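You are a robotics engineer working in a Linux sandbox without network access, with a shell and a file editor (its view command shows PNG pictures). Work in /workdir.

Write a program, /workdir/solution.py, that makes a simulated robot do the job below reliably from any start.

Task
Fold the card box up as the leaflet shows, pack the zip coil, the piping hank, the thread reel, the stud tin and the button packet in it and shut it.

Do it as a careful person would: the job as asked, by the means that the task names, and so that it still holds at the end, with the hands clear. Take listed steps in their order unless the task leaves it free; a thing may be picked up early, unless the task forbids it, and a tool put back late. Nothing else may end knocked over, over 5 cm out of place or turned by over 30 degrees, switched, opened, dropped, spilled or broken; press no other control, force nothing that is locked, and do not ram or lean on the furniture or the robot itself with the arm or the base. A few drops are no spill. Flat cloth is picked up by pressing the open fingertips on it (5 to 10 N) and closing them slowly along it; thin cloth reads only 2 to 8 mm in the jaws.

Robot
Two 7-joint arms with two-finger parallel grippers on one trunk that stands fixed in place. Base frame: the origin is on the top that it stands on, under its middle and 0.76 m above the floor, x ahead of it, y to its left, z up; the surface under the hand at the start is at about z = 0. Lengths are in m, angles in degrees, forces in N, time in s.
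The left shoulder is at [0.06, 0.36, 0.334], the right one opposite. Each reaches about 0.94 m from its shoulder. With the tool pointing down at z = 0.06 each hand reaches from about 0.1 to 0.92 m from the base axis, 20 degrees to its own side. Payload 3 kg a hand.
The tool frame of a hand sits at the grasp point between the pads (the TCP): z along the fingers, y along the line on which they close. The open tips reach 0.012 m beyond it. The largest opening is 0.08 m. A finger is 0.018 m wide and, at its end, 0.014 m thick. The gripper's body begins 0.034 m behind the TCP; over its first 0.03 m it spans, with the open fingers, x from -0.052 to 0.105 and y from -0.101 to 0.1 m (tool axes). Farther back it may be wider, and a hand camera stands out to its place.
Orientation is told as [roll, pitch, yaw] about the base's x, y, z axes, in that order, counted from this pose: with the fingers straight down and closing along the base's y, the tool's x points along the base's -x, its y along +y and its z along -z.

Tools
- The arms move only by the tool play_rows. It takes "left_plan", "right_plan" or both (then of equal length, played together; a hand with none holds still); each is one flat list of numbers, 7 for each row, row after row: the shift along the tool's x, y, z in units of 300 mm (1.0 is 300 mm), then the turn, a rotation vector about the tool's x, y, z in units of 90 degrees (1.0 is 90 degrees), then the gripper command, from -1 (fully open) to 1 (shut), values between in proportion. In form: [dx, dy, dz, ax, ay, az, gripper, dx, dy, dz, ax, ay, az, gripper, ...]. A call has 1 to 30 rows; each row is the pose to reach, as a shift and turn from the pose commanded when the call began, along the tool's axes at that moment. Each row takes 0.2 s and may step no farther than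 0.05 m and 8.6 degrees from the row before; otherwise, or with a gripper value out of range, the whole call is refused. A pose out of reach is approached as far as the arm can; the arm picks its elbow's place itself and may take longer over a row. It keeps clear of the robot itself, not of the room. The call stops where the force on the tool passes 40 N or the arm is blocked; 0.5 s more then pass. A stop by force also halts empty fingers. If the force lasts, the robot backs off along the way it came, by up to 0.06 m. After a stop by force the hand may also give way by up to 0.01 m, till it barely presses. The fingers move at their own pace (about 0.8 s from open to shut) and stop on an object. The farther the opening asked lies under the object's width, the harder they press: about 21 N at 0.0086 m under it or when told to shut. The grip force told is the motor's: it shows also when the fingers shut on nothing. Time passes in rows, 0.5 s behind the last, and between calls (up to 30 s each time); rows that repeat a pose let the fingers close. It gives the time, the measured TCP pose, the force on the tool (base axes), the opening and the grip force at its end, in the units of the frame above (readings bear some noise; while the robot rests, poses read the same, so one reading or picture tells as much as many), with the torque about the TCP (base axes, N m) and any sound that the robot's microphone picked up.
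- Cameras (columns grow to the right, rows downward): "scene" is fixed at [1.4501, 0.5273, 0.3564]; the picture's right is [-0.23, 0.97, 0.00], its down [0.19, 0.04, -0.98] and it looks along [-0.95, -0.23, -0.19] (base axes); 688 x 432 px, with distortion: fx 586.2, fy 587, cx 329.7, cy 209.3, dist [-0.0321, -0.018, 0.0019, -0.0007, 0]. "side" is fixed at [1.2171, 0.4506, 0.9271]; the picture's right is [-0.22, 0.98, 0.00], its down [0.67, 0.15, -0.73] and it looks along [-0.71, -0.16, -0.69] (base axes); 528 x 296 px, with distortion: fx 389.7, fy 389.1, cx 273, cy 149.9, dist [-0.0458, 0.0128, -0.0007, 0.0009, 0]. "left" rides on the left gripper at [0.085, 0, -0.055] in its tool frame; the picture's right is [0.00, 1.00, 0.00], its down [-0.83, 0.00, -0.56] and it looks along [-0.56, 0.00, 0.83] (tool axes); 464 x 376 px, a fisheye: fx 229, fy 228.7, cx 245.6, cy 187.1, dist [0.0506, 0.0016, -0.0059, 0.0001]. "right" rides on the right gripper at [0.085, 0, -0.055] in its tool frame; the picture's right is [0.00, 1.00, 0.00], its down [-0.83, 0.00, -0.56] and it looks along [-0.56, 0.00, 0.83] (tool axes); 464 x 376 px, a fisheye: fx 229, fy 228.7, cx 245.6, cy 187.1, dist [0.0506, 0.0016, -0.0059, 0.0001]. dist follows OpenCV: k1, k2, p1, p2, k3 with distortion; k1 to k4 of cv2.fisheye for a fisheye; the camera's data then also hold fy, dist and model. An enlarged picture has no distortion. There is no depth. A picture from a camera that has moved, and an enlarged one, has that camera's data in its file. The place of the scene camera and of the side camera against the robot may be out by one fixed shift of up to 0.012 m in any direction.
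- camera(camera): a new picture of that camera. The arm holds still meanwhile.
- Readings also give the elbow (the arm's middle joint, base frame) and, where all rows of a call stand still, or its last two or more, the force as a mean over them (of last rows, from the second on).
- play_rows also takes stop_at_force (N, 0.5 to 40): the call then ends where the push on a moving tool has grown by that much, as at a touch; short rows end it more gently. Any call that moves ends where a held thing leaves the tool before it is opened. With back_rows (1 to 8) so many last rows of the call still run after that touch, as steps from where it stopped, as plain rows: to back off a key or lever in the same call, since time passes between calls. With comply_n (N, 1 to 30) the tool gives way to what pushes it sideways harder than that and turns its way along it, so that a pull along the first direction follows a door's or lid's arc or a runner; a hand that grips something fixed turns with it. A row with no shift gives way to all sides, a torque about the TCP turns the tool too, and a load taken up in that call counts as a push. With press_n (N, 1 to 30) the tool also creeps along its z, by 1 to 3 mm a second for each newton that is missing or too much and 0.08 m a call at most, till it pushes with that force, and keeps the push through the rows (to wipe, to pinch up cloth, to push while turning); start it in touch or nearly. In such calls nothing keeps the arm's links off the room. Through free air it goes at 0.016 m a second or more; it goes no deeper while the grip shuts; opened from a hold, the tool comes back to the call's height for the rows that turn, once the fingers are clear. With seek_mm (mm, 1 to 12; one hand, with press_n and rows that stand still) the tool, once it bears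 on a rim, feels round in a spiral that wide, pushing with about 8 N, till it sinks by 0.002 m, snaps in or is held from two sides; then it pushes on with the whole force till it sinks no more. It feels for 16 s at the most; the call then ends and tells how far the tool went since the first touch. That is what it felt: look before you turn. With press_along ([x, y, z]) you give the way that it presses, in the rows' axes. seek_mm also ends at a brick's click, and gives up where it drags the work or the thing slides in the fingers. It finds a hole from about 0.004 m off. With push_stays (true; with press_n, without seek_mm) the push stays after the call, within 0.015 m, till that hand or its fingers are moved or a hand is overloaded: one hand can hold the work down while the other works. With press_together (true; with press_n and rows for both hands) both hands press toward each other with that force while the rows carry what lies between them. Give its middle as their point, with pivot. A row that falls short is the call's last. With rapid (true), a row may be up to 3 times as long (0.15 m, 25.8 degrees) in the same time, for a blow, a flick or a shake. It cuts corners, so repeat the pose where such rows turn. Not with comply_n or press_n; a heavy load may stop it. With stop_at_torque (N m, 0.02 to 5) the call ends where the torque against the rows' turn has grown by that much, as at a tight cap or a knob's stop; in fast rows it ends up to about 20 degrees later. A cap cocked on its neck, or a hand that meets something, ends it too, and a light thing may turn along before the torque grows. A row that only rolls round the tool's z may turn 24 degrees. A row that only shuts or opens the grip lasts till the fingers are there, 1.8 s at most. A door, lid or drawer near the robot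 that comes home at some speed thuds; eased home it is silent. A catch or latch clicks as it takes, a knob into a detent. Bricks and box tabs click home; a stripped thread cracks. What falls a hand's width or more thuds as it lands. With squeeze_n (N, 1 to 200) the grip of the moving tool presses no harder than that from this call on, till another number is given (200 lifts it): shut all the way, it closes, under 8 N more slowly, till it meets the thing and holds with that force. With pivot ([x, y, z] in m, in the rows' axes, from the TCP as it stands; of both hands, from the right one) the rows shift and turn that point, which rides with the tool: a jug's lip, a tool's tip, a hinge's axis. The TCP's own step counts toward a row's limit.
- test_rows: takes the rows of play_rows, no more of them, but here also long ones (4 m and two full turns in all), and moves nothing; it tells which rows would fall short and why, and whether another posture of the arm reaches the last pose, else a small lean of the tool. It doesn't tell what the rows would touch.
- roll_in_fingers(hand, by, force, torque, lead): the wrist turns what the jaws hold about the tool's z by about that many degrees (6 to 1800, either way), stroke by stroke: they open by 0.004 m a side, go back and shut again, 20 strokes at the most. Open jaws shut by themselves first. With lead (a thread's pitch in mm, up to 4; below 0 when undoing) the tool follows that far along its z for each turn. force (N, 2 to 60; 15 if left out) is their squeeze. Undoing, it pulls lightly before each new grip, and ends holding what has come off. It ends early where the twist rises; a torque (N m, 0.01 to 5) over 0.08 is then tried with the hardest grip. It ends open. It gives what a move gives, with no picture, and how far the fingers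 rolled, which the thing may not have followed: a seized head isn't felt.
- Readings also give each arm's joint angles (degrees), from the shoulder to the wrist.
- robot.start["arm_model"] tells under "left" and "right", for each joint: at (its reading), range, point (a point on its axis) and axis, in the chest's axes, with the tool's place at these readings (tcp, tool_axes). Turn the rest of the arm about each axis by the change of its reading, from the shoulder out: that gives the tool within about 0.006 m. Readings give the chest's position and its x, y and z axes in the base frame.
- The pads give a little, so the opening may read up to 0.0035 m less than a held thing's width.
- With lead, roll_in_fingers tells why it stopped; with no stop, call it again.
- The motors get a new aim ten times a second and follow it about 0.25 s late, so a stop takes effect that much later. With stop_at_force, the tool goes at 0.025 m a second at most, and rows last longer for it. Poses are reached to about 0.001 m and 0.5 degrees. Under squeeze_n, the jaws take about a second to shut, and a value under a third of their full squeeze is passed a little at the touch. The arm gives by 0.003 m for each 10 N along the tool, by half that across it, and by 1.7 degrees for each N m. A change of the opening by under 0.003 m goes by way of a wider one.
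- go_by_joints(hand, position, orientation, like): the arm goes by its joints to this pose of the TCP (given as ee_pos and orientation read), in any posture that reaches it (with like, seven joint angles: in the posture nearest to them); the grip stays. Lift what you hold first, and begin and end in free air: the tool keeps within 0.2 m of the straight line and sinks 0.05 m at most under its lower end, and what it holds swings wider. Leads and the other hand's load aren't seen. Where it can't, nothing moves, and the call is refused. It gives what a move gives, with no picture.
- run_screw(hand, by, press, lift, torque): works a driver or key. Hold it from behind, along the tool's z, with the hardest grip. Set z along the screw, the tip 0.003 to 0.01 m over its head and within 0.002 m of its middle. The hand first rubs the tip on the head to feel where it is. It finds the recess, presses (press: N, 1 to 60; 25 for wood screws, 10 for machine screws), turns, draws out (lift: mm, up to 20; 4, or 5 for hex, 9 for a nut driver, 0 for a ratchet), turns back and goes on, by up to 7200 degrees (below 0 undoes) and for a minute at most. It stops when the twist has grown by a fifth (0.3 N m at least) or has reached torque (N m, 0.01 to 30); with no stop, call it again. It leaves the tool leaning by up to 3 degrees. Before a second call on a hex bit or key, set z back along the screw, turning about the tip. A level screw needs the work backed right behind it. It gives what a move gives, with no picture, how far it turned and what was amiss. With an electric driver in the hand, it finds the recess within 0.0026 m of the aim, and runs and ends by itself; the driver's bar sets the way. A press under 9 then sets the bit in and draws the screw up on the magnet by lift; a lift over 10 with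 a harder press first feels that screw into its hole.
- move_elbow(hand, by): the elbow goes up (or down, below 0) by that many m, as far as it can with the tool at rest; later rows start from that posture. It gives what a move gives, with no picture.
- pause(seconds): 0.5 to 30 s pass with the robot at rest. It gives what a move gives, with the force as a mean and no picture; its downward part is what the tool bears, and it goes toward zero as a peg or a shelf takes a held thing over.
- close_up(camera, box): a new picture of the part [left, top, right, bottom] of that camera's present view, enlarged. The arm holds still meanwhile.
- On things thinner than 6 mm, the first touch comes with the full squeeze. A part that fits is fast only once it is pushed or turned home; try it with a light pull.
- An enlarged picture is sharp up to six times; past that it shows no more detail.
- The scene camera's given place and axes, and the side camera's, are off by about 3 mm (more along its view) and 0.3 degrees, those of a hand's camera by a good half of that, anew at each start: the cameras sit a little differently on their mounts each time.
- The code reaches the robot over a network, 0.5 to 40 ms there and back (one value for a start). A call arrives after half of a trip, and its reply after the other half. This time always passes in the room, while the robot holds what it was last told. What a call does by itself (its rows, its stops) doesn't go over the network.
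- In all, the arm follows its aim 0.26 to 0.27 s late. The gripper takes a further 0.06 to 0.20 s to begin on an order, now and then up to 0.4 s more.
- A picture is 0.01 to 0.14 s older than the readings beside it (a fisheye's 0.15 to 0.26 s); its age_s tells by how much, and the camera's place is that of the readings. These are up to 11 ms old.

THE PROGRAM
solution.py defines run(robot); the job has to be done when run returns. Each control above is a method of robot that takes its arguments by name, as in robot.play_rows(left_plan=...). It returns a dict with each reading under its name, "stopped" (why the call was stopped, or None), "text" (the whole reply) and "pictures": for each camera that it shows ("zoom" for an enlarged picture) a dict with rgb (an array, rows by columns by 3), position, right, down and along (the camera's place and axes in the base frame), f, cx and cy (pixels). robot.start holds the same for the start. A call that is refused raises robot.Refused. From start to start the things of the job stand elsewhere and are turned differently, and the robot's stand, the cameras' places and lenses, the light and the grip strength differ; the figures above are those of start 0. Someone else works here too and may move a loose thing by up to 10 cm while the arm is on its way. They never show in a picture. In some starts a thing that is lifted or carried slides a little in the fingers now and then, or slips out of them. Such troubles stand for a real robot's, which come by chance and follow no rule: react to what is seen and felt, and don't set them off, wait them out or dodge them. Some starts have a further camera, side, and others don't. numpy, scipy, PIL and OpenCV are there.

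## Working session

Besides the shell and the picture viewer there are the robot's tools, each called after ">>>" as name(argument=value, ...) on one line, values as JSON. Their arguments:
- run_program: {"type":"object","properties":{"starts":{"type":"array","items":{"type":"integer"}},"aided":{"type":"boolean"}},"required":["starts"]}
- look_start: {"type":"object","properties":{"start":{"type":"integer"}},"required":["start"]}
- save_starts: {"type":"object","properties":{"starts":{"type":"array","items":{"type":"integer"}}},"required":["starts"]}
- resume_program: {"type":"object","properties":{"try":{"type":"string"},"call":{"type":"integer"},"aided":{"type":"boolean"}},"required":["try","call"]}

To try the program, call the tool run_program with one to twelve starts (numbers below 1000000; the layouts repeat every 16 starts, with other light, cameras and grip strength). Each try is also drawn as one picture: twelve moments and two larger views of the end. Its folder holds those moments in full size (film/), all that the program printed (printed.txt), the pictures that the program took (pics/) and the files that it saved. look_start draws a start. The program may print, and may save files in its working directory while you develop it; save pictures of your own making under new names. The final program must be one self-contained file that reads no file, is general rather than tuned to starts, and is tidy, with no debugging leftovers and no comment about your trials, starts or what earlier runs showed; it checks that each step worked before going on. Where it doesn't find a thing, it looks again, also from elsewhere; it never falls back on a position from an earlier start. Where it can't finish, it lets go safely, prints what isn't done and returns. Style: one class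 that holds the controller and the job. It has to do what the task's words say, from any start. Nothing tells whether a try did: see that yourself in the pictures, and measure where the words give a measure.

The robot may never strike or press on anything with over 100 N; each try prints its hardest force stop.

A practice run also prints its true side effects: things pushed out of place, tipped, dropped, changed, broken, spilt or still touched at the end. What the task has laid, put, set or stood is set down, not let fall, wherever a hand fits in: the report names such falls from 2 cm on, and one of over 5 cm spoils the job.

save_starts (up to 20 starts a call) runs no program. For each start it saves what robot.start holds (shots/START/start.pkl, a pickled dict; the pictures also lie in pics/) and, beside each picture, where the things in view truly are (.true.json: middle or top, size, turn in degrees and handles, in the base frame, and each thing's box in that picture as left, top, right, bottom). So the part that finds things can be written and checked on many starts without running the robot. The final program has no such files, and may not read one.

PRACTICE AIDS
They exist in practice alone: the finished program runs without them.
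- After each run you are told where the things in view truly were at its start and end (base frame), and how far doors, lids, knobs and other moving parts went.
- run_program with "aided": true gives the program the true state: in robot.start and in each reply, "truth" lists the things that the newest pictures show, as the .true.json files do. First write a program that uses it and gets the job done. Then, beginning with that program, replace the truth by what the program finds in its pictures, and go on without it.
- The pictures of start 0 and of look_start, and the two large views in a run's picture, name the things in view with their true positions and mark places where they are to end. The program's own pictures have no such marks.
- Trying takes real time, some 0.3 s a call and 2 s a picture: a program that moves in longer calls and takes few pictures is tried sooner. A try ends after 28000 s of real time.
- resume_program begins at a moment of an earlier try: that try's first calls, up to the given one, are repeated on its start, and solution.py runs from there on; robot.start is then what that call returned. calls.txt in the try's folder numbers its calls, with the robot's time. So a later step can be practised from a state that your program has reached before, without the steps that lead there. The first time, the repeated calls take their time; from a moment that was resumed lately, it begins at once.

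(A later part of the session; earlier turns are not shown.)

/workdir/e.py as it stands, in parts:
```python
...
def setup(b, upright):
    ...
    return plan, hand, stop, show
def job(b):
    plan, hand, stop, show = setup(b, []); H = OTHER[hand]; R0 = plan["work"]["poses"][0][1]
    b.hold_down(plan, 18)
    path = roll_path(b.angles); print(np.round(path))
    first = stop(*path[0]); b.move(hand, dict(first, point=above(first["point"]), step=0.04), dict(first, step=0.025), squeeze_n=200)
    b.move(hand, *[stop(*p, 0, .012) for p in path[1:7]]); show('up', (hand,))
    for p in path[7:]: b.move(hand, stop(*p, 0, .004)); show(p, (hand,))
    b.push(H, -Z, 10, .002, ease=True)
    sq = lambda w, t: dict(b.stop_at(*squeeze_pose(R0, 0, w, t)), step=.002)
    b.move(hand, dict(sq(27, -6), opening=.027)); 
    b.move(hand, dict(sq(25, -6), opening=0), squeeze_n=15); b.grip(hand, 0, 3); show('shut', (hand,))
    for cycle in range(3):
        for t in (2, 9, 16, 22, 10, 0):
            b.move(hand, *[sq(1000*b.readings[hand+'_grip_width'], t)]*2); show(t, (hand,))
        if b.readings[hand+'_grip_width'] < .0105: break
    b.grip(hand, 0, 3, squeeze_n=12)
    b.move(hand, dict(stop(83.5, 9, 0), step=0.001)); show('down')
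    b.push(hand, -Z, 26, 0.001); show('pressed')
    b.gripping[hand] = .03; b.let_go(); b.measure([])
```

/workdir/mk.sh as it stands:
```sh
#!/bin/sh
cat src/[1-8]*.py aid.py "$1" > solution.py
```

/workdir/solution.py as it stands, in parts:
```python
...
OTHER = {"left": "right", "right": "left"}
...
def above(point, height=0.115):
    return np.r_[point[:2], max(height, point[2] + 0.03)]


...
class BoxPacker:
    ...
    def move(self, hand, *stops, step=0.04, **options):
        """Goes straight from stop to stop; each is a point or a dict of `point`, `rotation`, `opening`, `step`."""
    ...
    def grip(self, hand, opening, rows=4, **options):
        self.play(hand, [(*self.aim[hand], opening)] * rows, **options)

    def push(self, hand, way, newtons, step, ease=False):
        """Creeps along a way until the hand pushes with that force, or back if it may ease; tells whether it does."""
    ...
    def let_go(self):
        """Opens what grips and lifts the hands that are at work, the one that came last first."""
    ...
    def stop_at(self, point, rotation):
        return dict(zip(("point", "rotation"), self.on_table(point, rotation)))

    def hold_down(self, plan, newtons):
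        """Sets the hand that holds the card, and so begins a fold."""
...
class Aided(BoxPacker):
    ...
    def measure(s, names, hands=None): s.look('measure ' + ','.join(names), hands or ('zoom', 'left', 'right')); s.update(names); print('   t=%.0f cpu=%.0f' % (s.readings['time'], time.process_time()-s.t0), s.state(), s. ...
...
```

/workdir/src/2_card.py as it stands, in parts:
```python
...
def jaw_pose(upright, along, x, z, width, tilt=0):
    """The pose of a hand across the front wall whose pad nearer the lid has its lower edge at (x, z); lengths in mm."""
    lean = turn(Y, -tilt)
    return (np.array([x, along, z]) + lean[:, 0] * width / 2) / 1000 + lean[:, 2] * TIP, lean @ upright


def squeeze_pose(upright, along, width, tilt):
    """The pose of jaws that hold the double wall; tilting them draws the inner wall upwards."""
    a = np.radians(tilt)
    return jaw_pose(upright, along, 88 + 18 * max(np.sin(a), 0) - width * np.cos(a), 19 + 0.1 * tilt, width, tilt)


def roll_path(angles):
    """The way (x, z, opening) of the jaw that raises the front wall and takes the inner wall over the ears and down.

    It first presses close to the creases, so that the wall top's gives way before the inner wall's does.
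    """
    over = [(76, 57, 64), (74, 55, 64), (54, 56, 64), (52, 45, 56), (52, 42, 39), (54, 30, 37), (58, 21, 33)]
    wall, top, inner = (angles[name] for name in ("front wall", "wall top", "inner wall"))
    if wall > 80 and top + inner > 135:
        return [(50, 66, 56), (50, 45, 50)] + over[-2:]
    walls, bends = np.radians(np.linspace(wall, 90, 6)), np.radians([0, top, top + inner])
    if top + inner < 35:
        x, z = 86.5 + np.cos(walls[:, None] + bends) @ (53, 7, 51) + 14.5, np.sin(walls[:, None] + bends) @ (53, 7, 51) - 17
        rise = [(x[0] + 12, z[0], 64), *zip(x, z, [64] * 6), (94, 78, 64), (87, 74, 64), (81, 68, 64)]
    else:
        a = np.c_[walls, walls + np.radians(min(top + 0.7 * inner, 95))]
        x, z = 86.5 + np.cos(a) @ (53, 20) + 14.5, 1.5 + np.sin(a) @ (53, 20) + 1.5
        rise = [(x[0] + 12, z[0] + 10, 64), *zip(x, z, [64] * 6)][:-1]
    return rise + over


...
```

```bash
cd /workdir && cat runs/069_start4/printed.txt | tail -80; ls runs/069_start4 runs/069_start4/pics | head -60
```

```text
   at [  0.283   0.209 -61.   ]
FW:44 WT:14 LFE:78 RS:83 RFE:79 RBE:-39
  slide [  0.283   0.209 -61.   ] -> [ 0.315  0.235 30.   ] room 0.011 cpu=5
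   at [ 0.326  0.234 26.   ]
  left works, clear 0.016 [  0.   0. -90.] hold [-0.23  -0.06   0.015] [   0.    0. -135.]
[[186.  66.  64.]
 [174.  66.  64.]
 [159.  77.  64.]
 [142.  85.  64.]
 [124.  91.  64.]
 [106.  93.  64.]
 [ 87.  92.  64.]
 [ 94.  78.  64.]
 [ 87.  74.  64.]
 [ 81.  68.  64.]
 [ 76.  57.  64.]
 [ 74.  55.  64.]
 [ 54.  56.  64.]
 [ 52.  45.  56.]
 [ 52.  42.  39.]
 [ 54.  30.  37.]
 [ 58.  21.  33.]]
up tcp 117.9 105.3 w 64.3 g 0 [ 1.5 -0.6  0.8] 90 19 3 90 91 nan nan lean 3 7 [ 0.326  0.234 26.   ] 
(94, 78, 64) tcp 125.9 90.6 w 64.4 g 0 [1.2 0.8 2.9] 89 20 4 90 90 nan nan lean 3 6 [ 0.326  0.234 26.   ] 
(87, 74, 64) tcp 119.9 87.4 w 64.0 g 0 [4.1 0.9 5.5] 90 28 6 90 92 nan nan lean 3 6 [ 0.326  0.234 26.   ] 
(81, 68, 64) tcp 113.9 82.7 w 63.9 g 0 [3.1 0.2 6.4] 91 42 10 90 94 nan nan lean 3 6 [ 0.326  0.234 26.   ] 
(76, 57, 64) tcp 108.4 70.9 w 64.1 g 0 [ 0.7 -1.   7. ] 90 73 11 90 97 nan nan lean 1 4 [ 0.326  0.234 26.   ] 
(74, 55, 64) tcp 107.6 69.9 w 63.9 g 0 [ 3.6 -0.8  7.3] 91 76 11 90 98 nan nan lean 1 3 [ 0.326  0.234 26.   ] 
(54, 56, 64) tcp 86.5 69.0 w 63.8 g 0 [2.5 0.6 3.7] 90 82 8 90 91 nan nan lean 1 1 [ 0.326  0.234 26.   ] 
(52, 45, 56) tcp 80.1 58.1 w 55.7 g 0 [ 1.1 -1.1  5.4] 90 96 12 91 91 nan nan lean 0 0 [ 0.326  0.234 26.   ] 
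(52, 42, 39) tcp 72.2 55.3 w 38.5 g 0 [0.4 0.9 6.1] 90 98 15 90 90 90 nan lean 0 0 [ 0.326  0.235 26.   ] 
(54, 30, 37) tcp 71.2 42.7 w 36.7 g 1 [-1.8  0.8  5. ] 90 98 34 90 90 90 nan lean 0 0 [ 0.326  0.235 26.   ] 
(58, 21, 33) tcp 73.8 33.7 w 33.4 g 1 [-2.5  1.3  5.5] 90 98 48 90 90 nan 90 lean 0 0 [ 0.326  0.235 26.   ] 
shut tcp 77.7 30.1 w 23.1 g 14 [2.9 1.7 3.4] 90 98 61 90 90 90 nan lean 0 0 [ 0.326  0.234 26.   ] 
2 tcp 76.7 32.0 w 22.9 g 15 [1.  0.3 3. ] 90 97 61 90 90 90 nan lean 0 0 [ 0.326  0.235 26.   ] 
9 tcp 76.1 34.1 w 25.1 g 17 [-0.9 -0.8  3.9] 90 95 64 90 90 90 nan lean 1 1 [ 0.326  0.235 26.   ] 
16 tcp 76.0 36.0 w 27.5 g 16 [-2.6 -0.2  2.4] 90 94 65 90 90 90 nan lean 1 1 [ 0.326  0.234 26.   ] 
22 tcp 75.4 38.4 w 29.5 g 16 [-2.8 -2.   5.6] 90 93 66 90 90 90 nan lean 1 1 [ 0.326  0.235 26.   ] 
10 tcp 75.9 36.1 w 24.7 g 14 [6.9 0.1 6.1] 90 94 65 90 90 90 nan lean 0 0 [ 0.326  0.234 26.   ] 
0 tcp 77.0 34.4 w 21.0 g 14 [ 6.3 -0.6  9.8] 90 94 66 90 90 90 nan lean 0 0 [ 0.326  0.234 26.   ] 
2 tcp 76.9 34.3 w 21.6 g 15 [1.5 2.4 9.3] 90 94 66 90 90 90 nan lean 0 0 [ 0.326  0.234 26.   ] 
9 tcp 76.4 35.5 w 23.4 g 16 [-1.  -0.1  5.8] 90 92 67 90 90 90 nan lean 0 0 [ 0.326  0.234 26.   ] 
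16 tcp 76.1 37.1 w 26.2 g 16 [-0.9 -0.5  3.6] 90 91 68 90 90 90 nan lean 0 0 [ 0.326  0.234 26.   ] 
22 tcp 75.9 39.4 w 28.3 g 17 [-3.3 -0.9  5.4] 90 91 69 90 90 90 nan lean 1 1 [ 0.326  0.234 26.   ] 
10 tcp 77.0 36.6 w 23.6 g 15 [ 6.7 -0.5  6.4] 90 89 71 90 90 90 nan lean 0 0 [ 0.326  0.234 26.   ] 
0 tcp 77.9 34.5 w 20.5 g 13 [ 4.8  1.3 12.9] 90 90 71 90 90 90 nan lean 0 0 [ 0.326  0.234 26.   ] 
2 tcp 77.8 34.4 w 20.7 g 14 [-0.6  2.5 10.8] 90 90 71 90 90 90 nan lean 0 0 [ 0.326  0.234 26.   ] 
9 tcp 77.4 35.4 w 22.7 g 17 [-4.1 -0.7  8.8] 90 88 73 90 90 90 nan lean 0 0 [ 0.326  0.235 26.   ] 
16 tcp 77.2 36.8 w 25.2 g 16 [-3.5 -0.8  5.4] 90 87 74 90 90 90 nan lean 0 0 [ 0.326  0.235 26.   ] 
22 tcp 77.0 38.7 w 27.2 g 18 [-1.6 -0.6  5.4] 90 87 75 90 90 90 nan lean 0 0 [ 0.326  0.235 26.   ] 
10 tcp 77.0 36.2 w 22.7 g 14 [6.2 1.7 5.3] 90 85 78 90 90 90 nan lean 0 0 [ 0.326  0.235 26.   ] 
0 tcp 77.9 34.3 w 19.4 g 13 [ 4.3  2.4 10. ] 90 85 78 90 90 90 nan lean 0 0 [ 0.325  0.235 26.   ] 
down tcp 81.0 28.1 w 20.8 g 12 [-11.7  -1.4  25.4] 89 88 75 90 90 90 nan lean 0 0 [ 0.328  0.236 26.   ] 
pressed tcp 81.0 28.1 w 20.8 g 12 [-11.7  -1.4  25.4] 89 88 75 90 90 90 nan lean 0 0 [ 0.328  0.236 26.   ] 
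   t=329 cpu=6 FW:52 WT:57 IW:45 LS:89 LFE:87 LBE:-34 RS:90 RFE:87 RBE:-39 [ 0.328  0.235 26.   ]
runs/069_start4:
calls.txt
film
film.png
log.json
look001.pkl
look002.pkl
look003.pkl
look004.pkl
look005.pkl
look006.pkl
look007.pkl
look008.pkl
look009.pkl
look010.pkl
look011.pkl
look012.pkl
look013.pkl
look014.pkl
look015.pkl
look016.pkl
look017.pkl
look018.pkl
look019.pkl
look020.pkl
look021.pkl
look022.pkl
look023.pkl
look024.pkl
look025.pkl
look026.pkl
look027.pkl
look028.pkl
look029.pkl
look030.pkl
look031.pkl
look032.pkl
look033.pkl
look034.pkl
look035.pkl
look036.pkl
look037.pkl
pics
printed.txt
solution.py

runs/069_start4/pics:
147_scene.json
147_scene.png
148_scene.json
148_scene.png
149_left.json
149_left.png
150_right.json
150_right.png
154_zoom.json
154_zoom.png
162_zoom.json
162_zoom.png
163_left.json
```

```bash
cd /workdir && python3 - <<'EOF'
import re
s=open('src/2_card.py').read()
a=s.index('def squeeze_pose'); b=s.index('def roll_path')
s=s[:a]+'''def squeeze_pose(upright, along, width, tilt):
    """The pose of jaws whose outer pad backs the front wall. Tilted, they draw the inner wall upwards as they close."""
    c, s = np.cos(np.radians(tilt)), np.sin(np.radians(tilt))
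    return jaw_pose(upright, along, 88 - width * c + 17.5 * s, 39 - width * s - 17.5 * c, width, tilt)


'''+s[b:]
open('src/2_card.py','w').write(s)
open('e.py','w').write(open('e_roll.py').read()+'''
def job(b):
    plan, hand, stop, show = setup(b, []); H = OTHER[hand]; R0 = plan["work"]["poses"][0][1]
    b.hold_down(plan, 22)
    path = roll_path(b.angles)
    first = stop(*path[0]); b.move(hand, dict(first, point=above(first["point"]), step=0.04), dict(first, step=0.025), squeeze_n=200)
    b.move(hand, *[stop(*p, 0, .012) for p in path[1:7]], *[stop(*p, 0, .004) for p in path[7:]]); show('over', (hand,))
    sq = lambda w, t, o: dict(b.stop_at(*squeeze_pose(R0, 0, w, t)), step=.002, opening=max(o, 0)/1000)
    W = lambda: 1000*b.readings[hand+'_grip_width']
    b.move(hand, sq(41, 22, 41)); show('tilted')
    for cycle in range(3):
        for i in range(6):
            w = W()
            b.move(hand, sq(w-6, 22, w-10), dict(), dict(), squeeze_n=15); show(i, (hand,))
            if W() < 19 or w - W() < .5: break
        gap = W()*.927-6.6
        for t in (15, 7, 0):
            w = (gap+17.5*np.sin(np.radians(t)))/np.cos(np.radians(t))
            b.move(hand, sq(w-1, t, 0), dict()); show(t, (hand,)); gap = W()*np.cos(np.radians(t))-17.5*np.sin(np.radians(t))
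        if W() < 10.5: break
        b.move(hand, sq((gap+6.6)/.927, 22, 0), dict()); show('again', (hand,))
    b.grip(hand, 0, 3, squeeze_n=12)
    b.move(hand, dict(stop(83.5, 22, 0), step=0.002))
    b.move(hand, dict(stop(83.5, 9, 0), step=0.001)); show('down')
    b.push(hand, -Z, 26, 0.001); show('pressed')
    b.gripping[hand] = .03; b.let_go(); b.measure([])
''')
EOF
./mk.sh e.py; python3 -c "import ast;ast.parse(open('solution.py').read())"
```

```text
(no output)
```

>>> resume_program(try="047_start4", call=115, aided=true)

```text
start 4: the program ran to its end; ended at 319 s after 70 calls; force stops 0; side effects: none; picture: runs/070_start4/film.png
truly, at the start (base frame, m): card box middle [0.279, 0.179, 0.002], turned 112.0 degrees; zip coil middle [0.6, 0.366, 0.017], turned -175.0 degrees; card box inside top [0.278, 0.178, 0.003], turned 112.0 degrees; piping hank middle [0.607, 0.276, 0.016], turned -175.0 degrees; thread reel middle [0.527, 0.32, 0.018], turned -175.0 degrees; stud tin middle [0.538, 0.211, 0.015], turned -175.0 degrees; button packet middle [0.615, 0.182, 0.016], turned -175.0 degrees; card box right front ear middle [0.335, 0.34, 0.002], turned to -0.0 degrees (shut 90.0, open 0.0); card box inner wall middle [0.439, 0.245, 0.002], turned to -0.0 degrees (shut 90.0, open 0.0); card box wall top middle [0.412, 0.233, 0.002], turned to -0.0 degrees (shut 90.0, open 0.0); card box front wall middle [0.384, 0.222, 0.002], turned to -0.0 degrees (shut 90.0, open 0.0); card box right side middle [0.231, 0.297, 0.002], turned to 0.0 degrees (shut 90.0, open 0.0); leaflet middle [0.391, -0.145, 0.133], turned 172.0 degrees; card box left front ear middle [0.432, 0.103, 0.002], turned to -0.0 degrees (shut 90.0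, open 0.0); notions tray middle [0.571, 0.274, 0.006], turned -175.0 degrees; iron heat dial middle [0.92, -0.035, 0.087], turned to 0.0 degrees (shut 0.0, open 270.0)
truly, at the end (base frame, m): card box middle [0.322, 0.235, 0.002], turned 118.0 degrees; zip coil middle [0.6, 0.366, 0.017], turned -175.0 degrees; card box inside top [0.321, 0.234, 0.003], turned 118.0 degrees; piping hank middle [0.607, 0.276, 0.016], turned -175.0 degrees; thread reel middle [0.527, 0.32, 0.018], turned -175.0 degrees; stud tin middle [0.538, 0.211, 0.015], turned -175.0 degrees; button packet middle [0.615, 0.182, 0.016], turned -175.0 degrees; card box wall top middle [0.396, 0.274, 0.055], turned to 83.6 degrees (shut 90.0, open 0.0); card box inner wall middle [0.392, 0.272, 0.029], turned to 95.6 degrees (shut 90.0, open 0.0); card box front wall middle [0.399, 0.276, 0.028], turned to 89.5 degrees (shut 90.0, open 0.0); card box left front ear middle [0.43, 0.21, 0.028], turned to 89.6 degrees (shut 90.0, open 0.0); card box right front ear middle [0.362, 0.338, 0.028], turned to 89.6 degrees (shut 90.0, open 0.0); card box lid middle [0.127, 0.131, 0.002], turned to 0.0 degrees (shut 90.0, open 0.0); card box lid flap middle [0.035, 0.082, 0.002], turned to 0.1 degrees (shut 90.0, open 0.0); card box left side middle [0.37, 0.145, 0.028], turned to 89.8 degrees (shut 90.0, open 0.0); card box right side middle [0.274, 0.324, 0.028], turned to 89.8 degrees (shut 90.0, open 0.0)
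truly, parts that move: card box right front ear turns from 90 (shut) to 0 (open) degrees: -0 at the start, -0 to 91.1 on the way, 89.6 at the end; card box inner wall turns from 90 (shut) to 0 (open) degrees: -0 at the start, -0 to 109.4 on the way, 95.6 at the end; card box wall top turns from 90 (shut) to 0 (open) degrees: -0 at the start, -0 to 97.2 on the way, 83.6 at the end; card box front wall turns from 90 (shut) to 0 (open) degrees: -0 at the start, -0 to 90.5 on the way, 89.5 at the end; card box right side turns from 90 (shut) to 0 (open) degrees: 0 at the start, 0 to 92 on the way, 89.8 at the end; card box left front ear turns from 90 (shut) to 0 (open) degrees: -0 at the start, -0 to 94.7 on the way, 89.6 at the end; iron heat dial turns from 0 (shut) to 270 (open) degrees: 0 at the start, 0 to 0 on the way, 0 at the end; card box right back ear turns from 90 (shut) to 0 (open) degrees: -38.7 at the start, -79.7 to -38.7 on the way, -40.7 at the end
   at [  0.283   0.209 -61.   ]
FW:44 WT:14 LFE:78 RS:83 RFE:79 RBE:-39
  slide [  0.283   0.209 -61.   ] -> [ 0.315  0.235 30.   ] room 0.011 cpu=4
   at [ 0.322  0.234 28.   ]
  left works, clear 0.016 [  0.   0. -90.] hold [-0.227  0.003  0.018] [   0.   20. -135.]
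over tcp 72.5 32.8 w 33.3 g 2 [-3.3  0.5  1.6] 89 97 49 90 90 nan nan lean 0 0 [ 0.322  0.235 28.   ] 
tilted tcp 70.7 26.9 w 42.5 g 10 [1.8 0.3 4.5] 89 97 54 90 90 nan nan lean 0 0 [ 0.322  0.235 28.   ] 
0 tcp 71.3 27.0 w 42.0 g 14 [-2.8 -1.7  1.6] 89 96 56 90 90 nan nan lean 0 0 [ 0.322  0.235 28.   ] 
1 tcp 71.4 26.9 w 41.8 g 14 [-5.1 -0.   0.8] 89 96 56 90 90 nan nan lean 0 0 [ 0.322  0.235 28.   ] 
15 tcp 72.2 29.2 w 33.8 g 9 [4.7 0.1 0.1] 89 96 61 90 90 nan nan lean 3 3 [ 0.322  0.235 28.   ] 
7 tcp 74.5 32.7 w 26.4 g 15 [4.4 0.6 2.3] 90 94 66 90 90 nan nan lean 3 3 [ 0.322  0.235 28.   ] 
0 tcp 76.5 33.5 w 22.4 g 13 [ 2.1  3.5 -0.5] 89 93 69 90 90 nan nan lean 3 3 [ 0.322  0.235 28.   ] 
again tcp 75.5 30.3 w 29.4 g 16 [3.9 2.1 5.8] 90 83 80 91 91 nan nan lean 1 1 [ 0.322  0.235 28.   ] 
0 tcp 78.5 29.7 w 24.3 g 12 [-1.5 -0.   2.4] 90 73 97 90 90 nan nan lean 0 0 [ 0.322  0.235 28.   ] 
1 tcp 82.3 31.0 w 16.6 g 10 [3.7 0.3 0.6] 90 71 109 90 90 nan nan lean 0 0 [ 0.322  0.235 28.   ] 
15 tcp 82.4 32.2 w 13.1 g 14 [ 0.2 -0.1  1. ] 90 71 109 90 90 nan nan lean 1 1 [ 0.322  0.235 28.   ] 
7 tcp 82.8 32.7 w 10.4 g 15 [-4.2  1.9  0.3] 90 72 108 90 90 nan nan lean 1 1 [ 0.322  0.235 28.   ] 
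0 tcp 83.1 33.1 w 9.0 g 15 [-0.7  2.4 -1. ] 90 72 108 90 90 nan nan lean 1 1 [ 0.322  0.235 28.   ] 
!! heard: click, click
down tcp 83.8 26.7 w 9.4 g 13 [-2.9  1.8 15.7] 90 81 99 90 90 nan nan lean 0 0 [ 0.322  0.235 28.   ] click, click
pressed tcp 83.9 22.7 w 9.4 g 13 [-0.4  1.6 24.4] 90 83 97 90 90 nan nan lean 0 0 [ 0.322  0.235 28.   ] click, click
   t=319 cpu=5 FW:90 WT:84 IW:96 LS:90 LFE:90 LBE:-34 RS:90 RFE:90 RBE:-41 [ 0.322  0.235 28.   ]
```

```bash
cd /workdir; for s in 0 1 2 3 4 5 7 8 9 10 11 12; do echo "== $s"; awk '/fold the left front ear/{exit} {print}' runs/067_start$s/printed.txt | grep -v "slide\|   at \|crack" | cut -c1-170; done
```

```text
== 0
fold the left side
  right works, clear 0.012 [ 0.  0. 90.] hold [0.055 0.066 0.018] [ 0. 35. 45.]
   t=23 cpu=2 LS:6 [ 0.254  0.257 -3.   ]
   peak F [ -2.9 -15.8  30.1] H [-2.5  5.8 22.6] w 0.0001 LS:158 LFE:-62 LBE:-70 [ 0.254  0.258 -3.   ]
   t=48 cpu=2 LS:90 LFE:-31 LBE:-35 [ 0.254  0.258 -3.   ]
fold the right side
  left works, clear 0.018 [-15.   0. -90.] hold [ 0.    -0.062  0.018] [  0. -20.  90.]
   t=96 cpu=10 LS:90 LFE:-31 LBE:-35 RS:10 [  0.255   0.189 -42.   ]
   peak F [-7.1 -0.9 35.5] H [ 1.3 -3.8 24.2] w 0.0 LS:90 LFE:-31 LBE:-35 RS:159 RFE:-63 RBE:-72 [  0.255   0.189 -42.   ]
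   t=120 cpu=10 LS:90 LFE:-31 LBE:-35 RS:90 RFE:-32 RBE:-36 [  0.255   0.189 -42.   ]
== 1
fold the left side
  right works, clear 0.013 [ 0.  0. 90.] hold [-0.     0.066  0.018] [ 0. 35. 45.]
   t=44 cpu=7 LS:6 [ 0.271  0.343 -6.   ]
   peak F [ -3.6 -10.1  23.6] H [-3.2  5.8 22.2] w 0.0 LS:161 LFE:-75 LBE:-74 [ 0.272  0.343 -6.   ]
   t=69 cpu=7 LS:91 LFE:-39 LBE:-38 [ 0.272  0.342 -6.   ]
fold the right side
  left works, clear 0.018 [-15.   0. -90.] hold [ 0.055 -0.062  0.018] [  0. -20.  90.]
   t=94 cpu=9 LS:91 LFE:-39 LBE:-38 RS:12 [ 0.273  0.343 -6.   ]
STOP stopped in row 27 (left hand): the force on the tool passed its limit at 42
   t=113 cpu=9 LS:91 LFE:-39 LBE:-38 RS:84 RFE:-14 RBE:-16 [ 0.274  0.339 -6.   ]
== 2
fold the left side
  right works, clear 0.018 [ 0.  0. 90.] hold [0.055 0.066 0.018] [ 0. 35. 45.]
   t=24 cpu=1 LS:9 [0.236 0.301 1.   ]
   peak F [ -5.2 -17.4  28.3] H [-2.3  5.8 26.5] w 0.0 LS:158 LFE:-61 LBE:-70 [0.236 0.302 1.   ]
   t=49 cpu=2 LS:90 LFE:-31 LBE:-35 [0.236 0.301 1.   ]
fold the right side
  left works, clear 0.014 [-15.   0. -90.] hold [ 0.055 -0.062  0.018] [  0. -20.  90.]
   t=95 cpu=9 LS:90 LFE:-31 LBE:-35 RS:11 [0.286 0.175 0.   ]
STOP stopped in row 27 (left hand): the force on the tool passed its limit at 42
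   t=113 cpu=9 LS:90 LFE:-31 LBE:-35 RS:84 RFE:-12 RBE:-16 [0.287 0.17  0.   ]
== 3
fold the left side
STOP stopped in row 5 (right hand): the force on the tool passed its limit at 40
  right works, clear 0.018 [ 0.  0. 90.] hold [0.055 0.066 0.018] [ 0. 35. 45.]
   t=71 cpu=15 LS:8 [  0.287   0.358 -12.   ]
   peak F [ -1.8 -17.6  25.3] H [-2.   4.8 23.8] w 0.0 LS:158 LFE:-62 LBE:-70 [  0.288   0.358 -12.   ]
   t=95 cpu=15 LS:90 LFE:-32 LBE:-35 [  0.288   0.358 -12.   ]
fold the right side
  left works, clear 0.013 [-15.   0. -90.] hold [ 0.    -0.062  0.018] [  0. -20.  90.]
   t=120 cpu=17 LS:90 LFE:-32 LBE:-35 RS:12 [  0.288   0.359 -12.   ]
STOP stopped in row 1 (left hand): the force on the tool passed its limit at 41 
   t=143 cpu=17 LS:90 LFE:-32 LBE:-35 RS:92 RFE:-34 RBE:-37 [  0.29    0.358 -12.   ]
== 4
fold the left side
STOP stopped in row 8 (left hand): the held thing left the tool; the commanded p
STOP stopped in row 6 (left hand): the force on the tool passed its limit at 40 
  right works, clear 0.013 [ 0.  0. 90.] hold [-0.055  0.066  0.018] [ 0. 35. 45.]
   t=62 cpu=11  [  0.265   0.189 -25.   ]
   t=72 cpu=11 LS:8 [  0.266   0.19  -25.   ]
   peak F [  3.1 -17.7  33.7] H [-4.   4.8 27.1] w 0.0001 LS:159 LFE:-71 LBE:-62 [  0.266   0.19  -25.   ]
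   t=96 cpu=11 LS:90 LFE:-36 LBE:-32 [  0.266   0.19  -25.   ]
fold the right side
  left works, clear 0.014 [ -8.   0. -90.] hold [ 0.055 -0.062  0.018] [  0. -20.  90.]
   t=120 cpu=13 LS:90 LFE:-36 LBE:-32 RS:10 [  0.266   0.19  -25.   ]
STOP stopped in row 29 (left hand): the force on the tool passed its limit at 41
   t=140 cpu=13 LS:90 LFE:-36 LBE:-32 RS:86 RFE:-21 RBE:-24 [  0.265   0.185 -26.   ]
== 5
fold the left side
  right works, clear 0.018 [ 0.  0. 90.] hold [0.055 0.066 0.018] [ 0. 35. 45.]
   t=42 cpu=7 LS:8 [ 0.255  0.282 -6.   ]
   peak F [ -3.5 -13.   28. ] H [-2.2  6.4 22.8] w 0.0001 LS:158 LFE:-63 LBE:-70 [ 0.255  0.282 -6.   ]
   t=66 cpu=8 LS:90 LFE:-32 LBE:-35 [ 0.255  0.282 -6.   ]
fold the right side
  left works, clear 0.013 [-15.   0. -90.] hold [ 0.055 -0.062  0.018] [  0. -20.  90.]
   t=114 cpu=15 LS:90 LFE:-32 LBE:-35 RS:11 [  0.241   0.221 -24.   ]
STOP stopped in row 25 (left hand): the force on the tool passed its limit at 44
   t=131 cpu=15 LS:90 LFE:-32 LBE:-35 RS:83 RFE:-13 RBE:-18 [  0.243   0.218 -25.   ]
== 7
fold the left side
  right works, clear 0.008 [ 0.  0. 90.] hold [0.055 0.066 0.018] [ 0. 35. 45.]
   t=23 cpu=2 LS:8 [ 0.264  0.223 17.   ]
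   peak F [ -9.3 -14.1  30.1] H [-1.5  4.5 30. ] w 0.0002 LS:158 LFE:-61 LBE:-70 [ 0.265  0.224 17.   ]
   t=47 cpu=2 LS:90 LFE:-31 LBE:-35 [ 0.265  0.223 17.   ]
fold the right side
  left works, clear 0.018 [ -8.   0. -90.] hold [ 0.    -0.062  0.018] [  0. -20.  90.]
   t=90 cpu=7 LS:90 LFE:-31 LBE:-35 [  0.328   0.162 -18.   ]
   t=100 cpu=8 LS:90 LFE:-31 LBE:-35 RS:11 [  0.328   0.162 -18.   ]
   peak F [-5.2 -1.7 31.9] H [-0.2 -6.5 27.7] w 0.0002 LS:90 LFE:-31 LBE:-35 RS:161 RFE:-73 RBE:-79 [  0.329   0.162 -18.   ]
   t=125 cpu=8 LS:90 LFE:-31 LBE:-35 RS:91 RFE:-38 RBE:-40 [  0.328   0.162 -18.   ]
== 8
fold the left side
STOP stopped in row 11 (left hand): the held thing left the tool; the commanded 
  right works, clear 0.014 [ 0.  0. 90.] hold [-0.     0.066  0.018] [ 0. 35. 45.]
   t=51 cpu=7 LS:7 [  0.284   0.211 -63.   ]
STOP stopped in row 24 (left hand): the force on the tool passed its limit at 40
   t=63 cpu=7 LS:39 [  0.306   0.219 -62.   ]
fold the left side
  right works, clear 0.016 [ 0.  0. 90.] hold [0.055 0.066 0.018] [ 0. 35. 45.]
   peak F [ 8.2 -8.8 33.4] H [-5.2 -3.5 27.9] w 0.0 LS:158 LFE:-61 LBE:-69 [  0.301   0.19  -78.   ]
   t=128 cpu=13 LS:90 LFE:-31 LBE:-34 [  0.301   0.19  -78.   ]
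fold the right side
  left works, clear 0.013 [  0.   0. -90.] hold [ 0.    -0.062  0.018] [  0. -20.  90.]
   t=153 cpu=15 LS:90 LFE:-31 LBE:-34 RS:11 [  0.3     0.191 -78.   ]
   peak F [-3.7 -0.2 38.8] H [ 3.  -3.  24.8] w 0.0 LS:90 LFE:-31 LBE:-34 RS:161 RFE:-74 RBE:-74 [  0.3     0.191 -78.   ]
   t=177 cpu=15 LS:90 LFE:-31 LBE:-34 RS:92 RFE:-39 RBE:-39 [  0.3     0.191 -78.   ]
== 9
fold the left side
STOP stopped in row 6 (right hand): the held thing left the tool; the commanded 
  right works, clear 0.017 [-8.  0. 90.] hold [-0.     0.066  0.018] [ 0. 35. 45.]
   t=44 cpu=6 LS:9 [  0.231   0.189 -21.   ]
   peak F [ 2.7 -9.2 23.9] H [-3.7  3.4 25.5] w 0.0 LS:161 LFE:-78 LBE:-73 [  0.232   0.189 -21.   ]
   t=68 cpu=6 LS:91 LFE:-39 LBE:-38 [  0.232   0.189 -21.   ]
fold the right side
  left works, clear 0.005 [  0.   0. -90.] hold [ 0.055 -0.062  0.018] [  0. -20.  90.]
   t=119 cpu=14 LS:88 LFE:-39 LBE:-43 RS:9 [  0.286   0.187 -76.   ]
   peak F [-7.5 -0.7 37.1] H [ 4.4 -5.2 25.5] w 0.0001 LS:88 LFE:-39 LBE:-45 RS:158 RFE:-61 RBE:-69 [  0.286   0.188 -76.   ]
   t=143 cpu=14 LS:87 LFE:-39 LBE:-44 RS:90 RFE:-31 RBE:-35 [  0.286   0.187 -76.   ]
== 10
fold the left side
  right works, clear 0.017 [-8.  0. 90.] hold [-0.     0.066  0.018] [ 0. 35. 45.]
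   t=25 cpu=2 LS:9 [  0.255   0.183 -36.   ]
   peak F [  3.7 -12.5  25.5] H [-3.1  3.8 24.9] w 0.0 LS:161 LFE:-79 LBE:-73 [  0.255   0.183 -36.   ]
   t=49 cpu=2 LS:91 LFE:-39 LBE:-38 [  0.255   0.183 -36.   ]
fold the right side
  left works, clear 0.015 [-15.   0. -90.] hold [ 0.    -0.062  0.018] [  0. -20.  90.]
   t=74 cpu=4 LS:91 LFE:-39 LBE:-38 RS:10 [  0.255   0.183 -36.   ]
   peak F [-9.4 -1.8 35.9] H [ 2.6 -5.6 26.8] w 0.0 LS:91 LFE:-39 LBE:-38 RS:159 RFE:-63 RBE:-73 [  0.255   0.183 -36.   ]
   t=98 cpu=4 LS:91 LFE:-39 LBE:-38 RS:90 RFE:-32 RBE:-36 [  0.255   0.183 -36.   ]
== 11
fold the left side
  right works, clear 0.018 [ 0.  0. 90.] hold [-0.     0.066  0.018] [ 0. 35. 45.]
   t=45 cpu=6 LS:8 [  0.362   0.355 -30.   ]
   peak F [  0.5 -13.8  23.1] H [-1.6  4.4 22.8] w 0.0 LS:161 LFE:-74 LBE:-74 [  0.362   0.355 -30.   ]
   t=69 cpu=6 LS:91 LFE:-38 LBE:-39 [  0.362   0.355 -30.   ]
fold the right side
  left works, clear 0.018 [  0.   0. -90.] hold [ 0.055 -0.062  0.018] [  0. -20.  90.]
   t=97 cpu=8 LS:91 LFE:-38 LBE:-39 RS:8 [  0.362   0.357 -30.   ]
   peak F [-6.   3.4 33.2] H [ 1.4 -5.1 23.3] w 0.0003 LS:91 LFE:-38 LBE:-39 RS:158 RFE:-62 RBE:-69 [  0.362   0.357 -30.   ]
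   t=121 cpu=8 LS:91 LFE:-38 LBE:-39 RS:90 RFE:-32 RBE:-35 [  0.362   0.356 -30.   ]
== 12
fold the left side
  right works, clear 0.013 [ 0.  0. 90.] hold [0.055 0.066 0.018] [ 0. 35. 45.]
   t=23 cpu=2 LS:8 [ 0.241  0.292 14.   ]
   peak F [ -9.2 -18.4  29.7] H [-2.9  4.8 22.4] w 0.0001 LS:158 LFE:-62 LBE:-70 [ 0.242  0.292 14.   ]
   t=47 cpu=2 LS:90 LFE:-32 LBE:-35 [ 0.242  0.292 14.   ]
fold the right side
  left works, clear 0.010 [-15.   0. -90.] hold [-0.055 -0.062  0.018] [  0. -20.  90.]
   t=93 cpu=7 LS:90 LFE:-32 LBE:-35 RS:11 [ 0.437  0.37  30.   ]
   peak F [-7.4  1.2 30.1] H [-1.2 -3.6 20.7] w 0.0 LS:90 LFE:-32 LBE:-35 RS:162 RFE:-79 RBE:-79 [ 0.438  0.37  30.   ]
   t=118 cpu=7 LS:90 LFE:-32 LBE:-35 RS:91 RFE:-40 RBE:-40 [ 0.437  0.37  30.   ]
```

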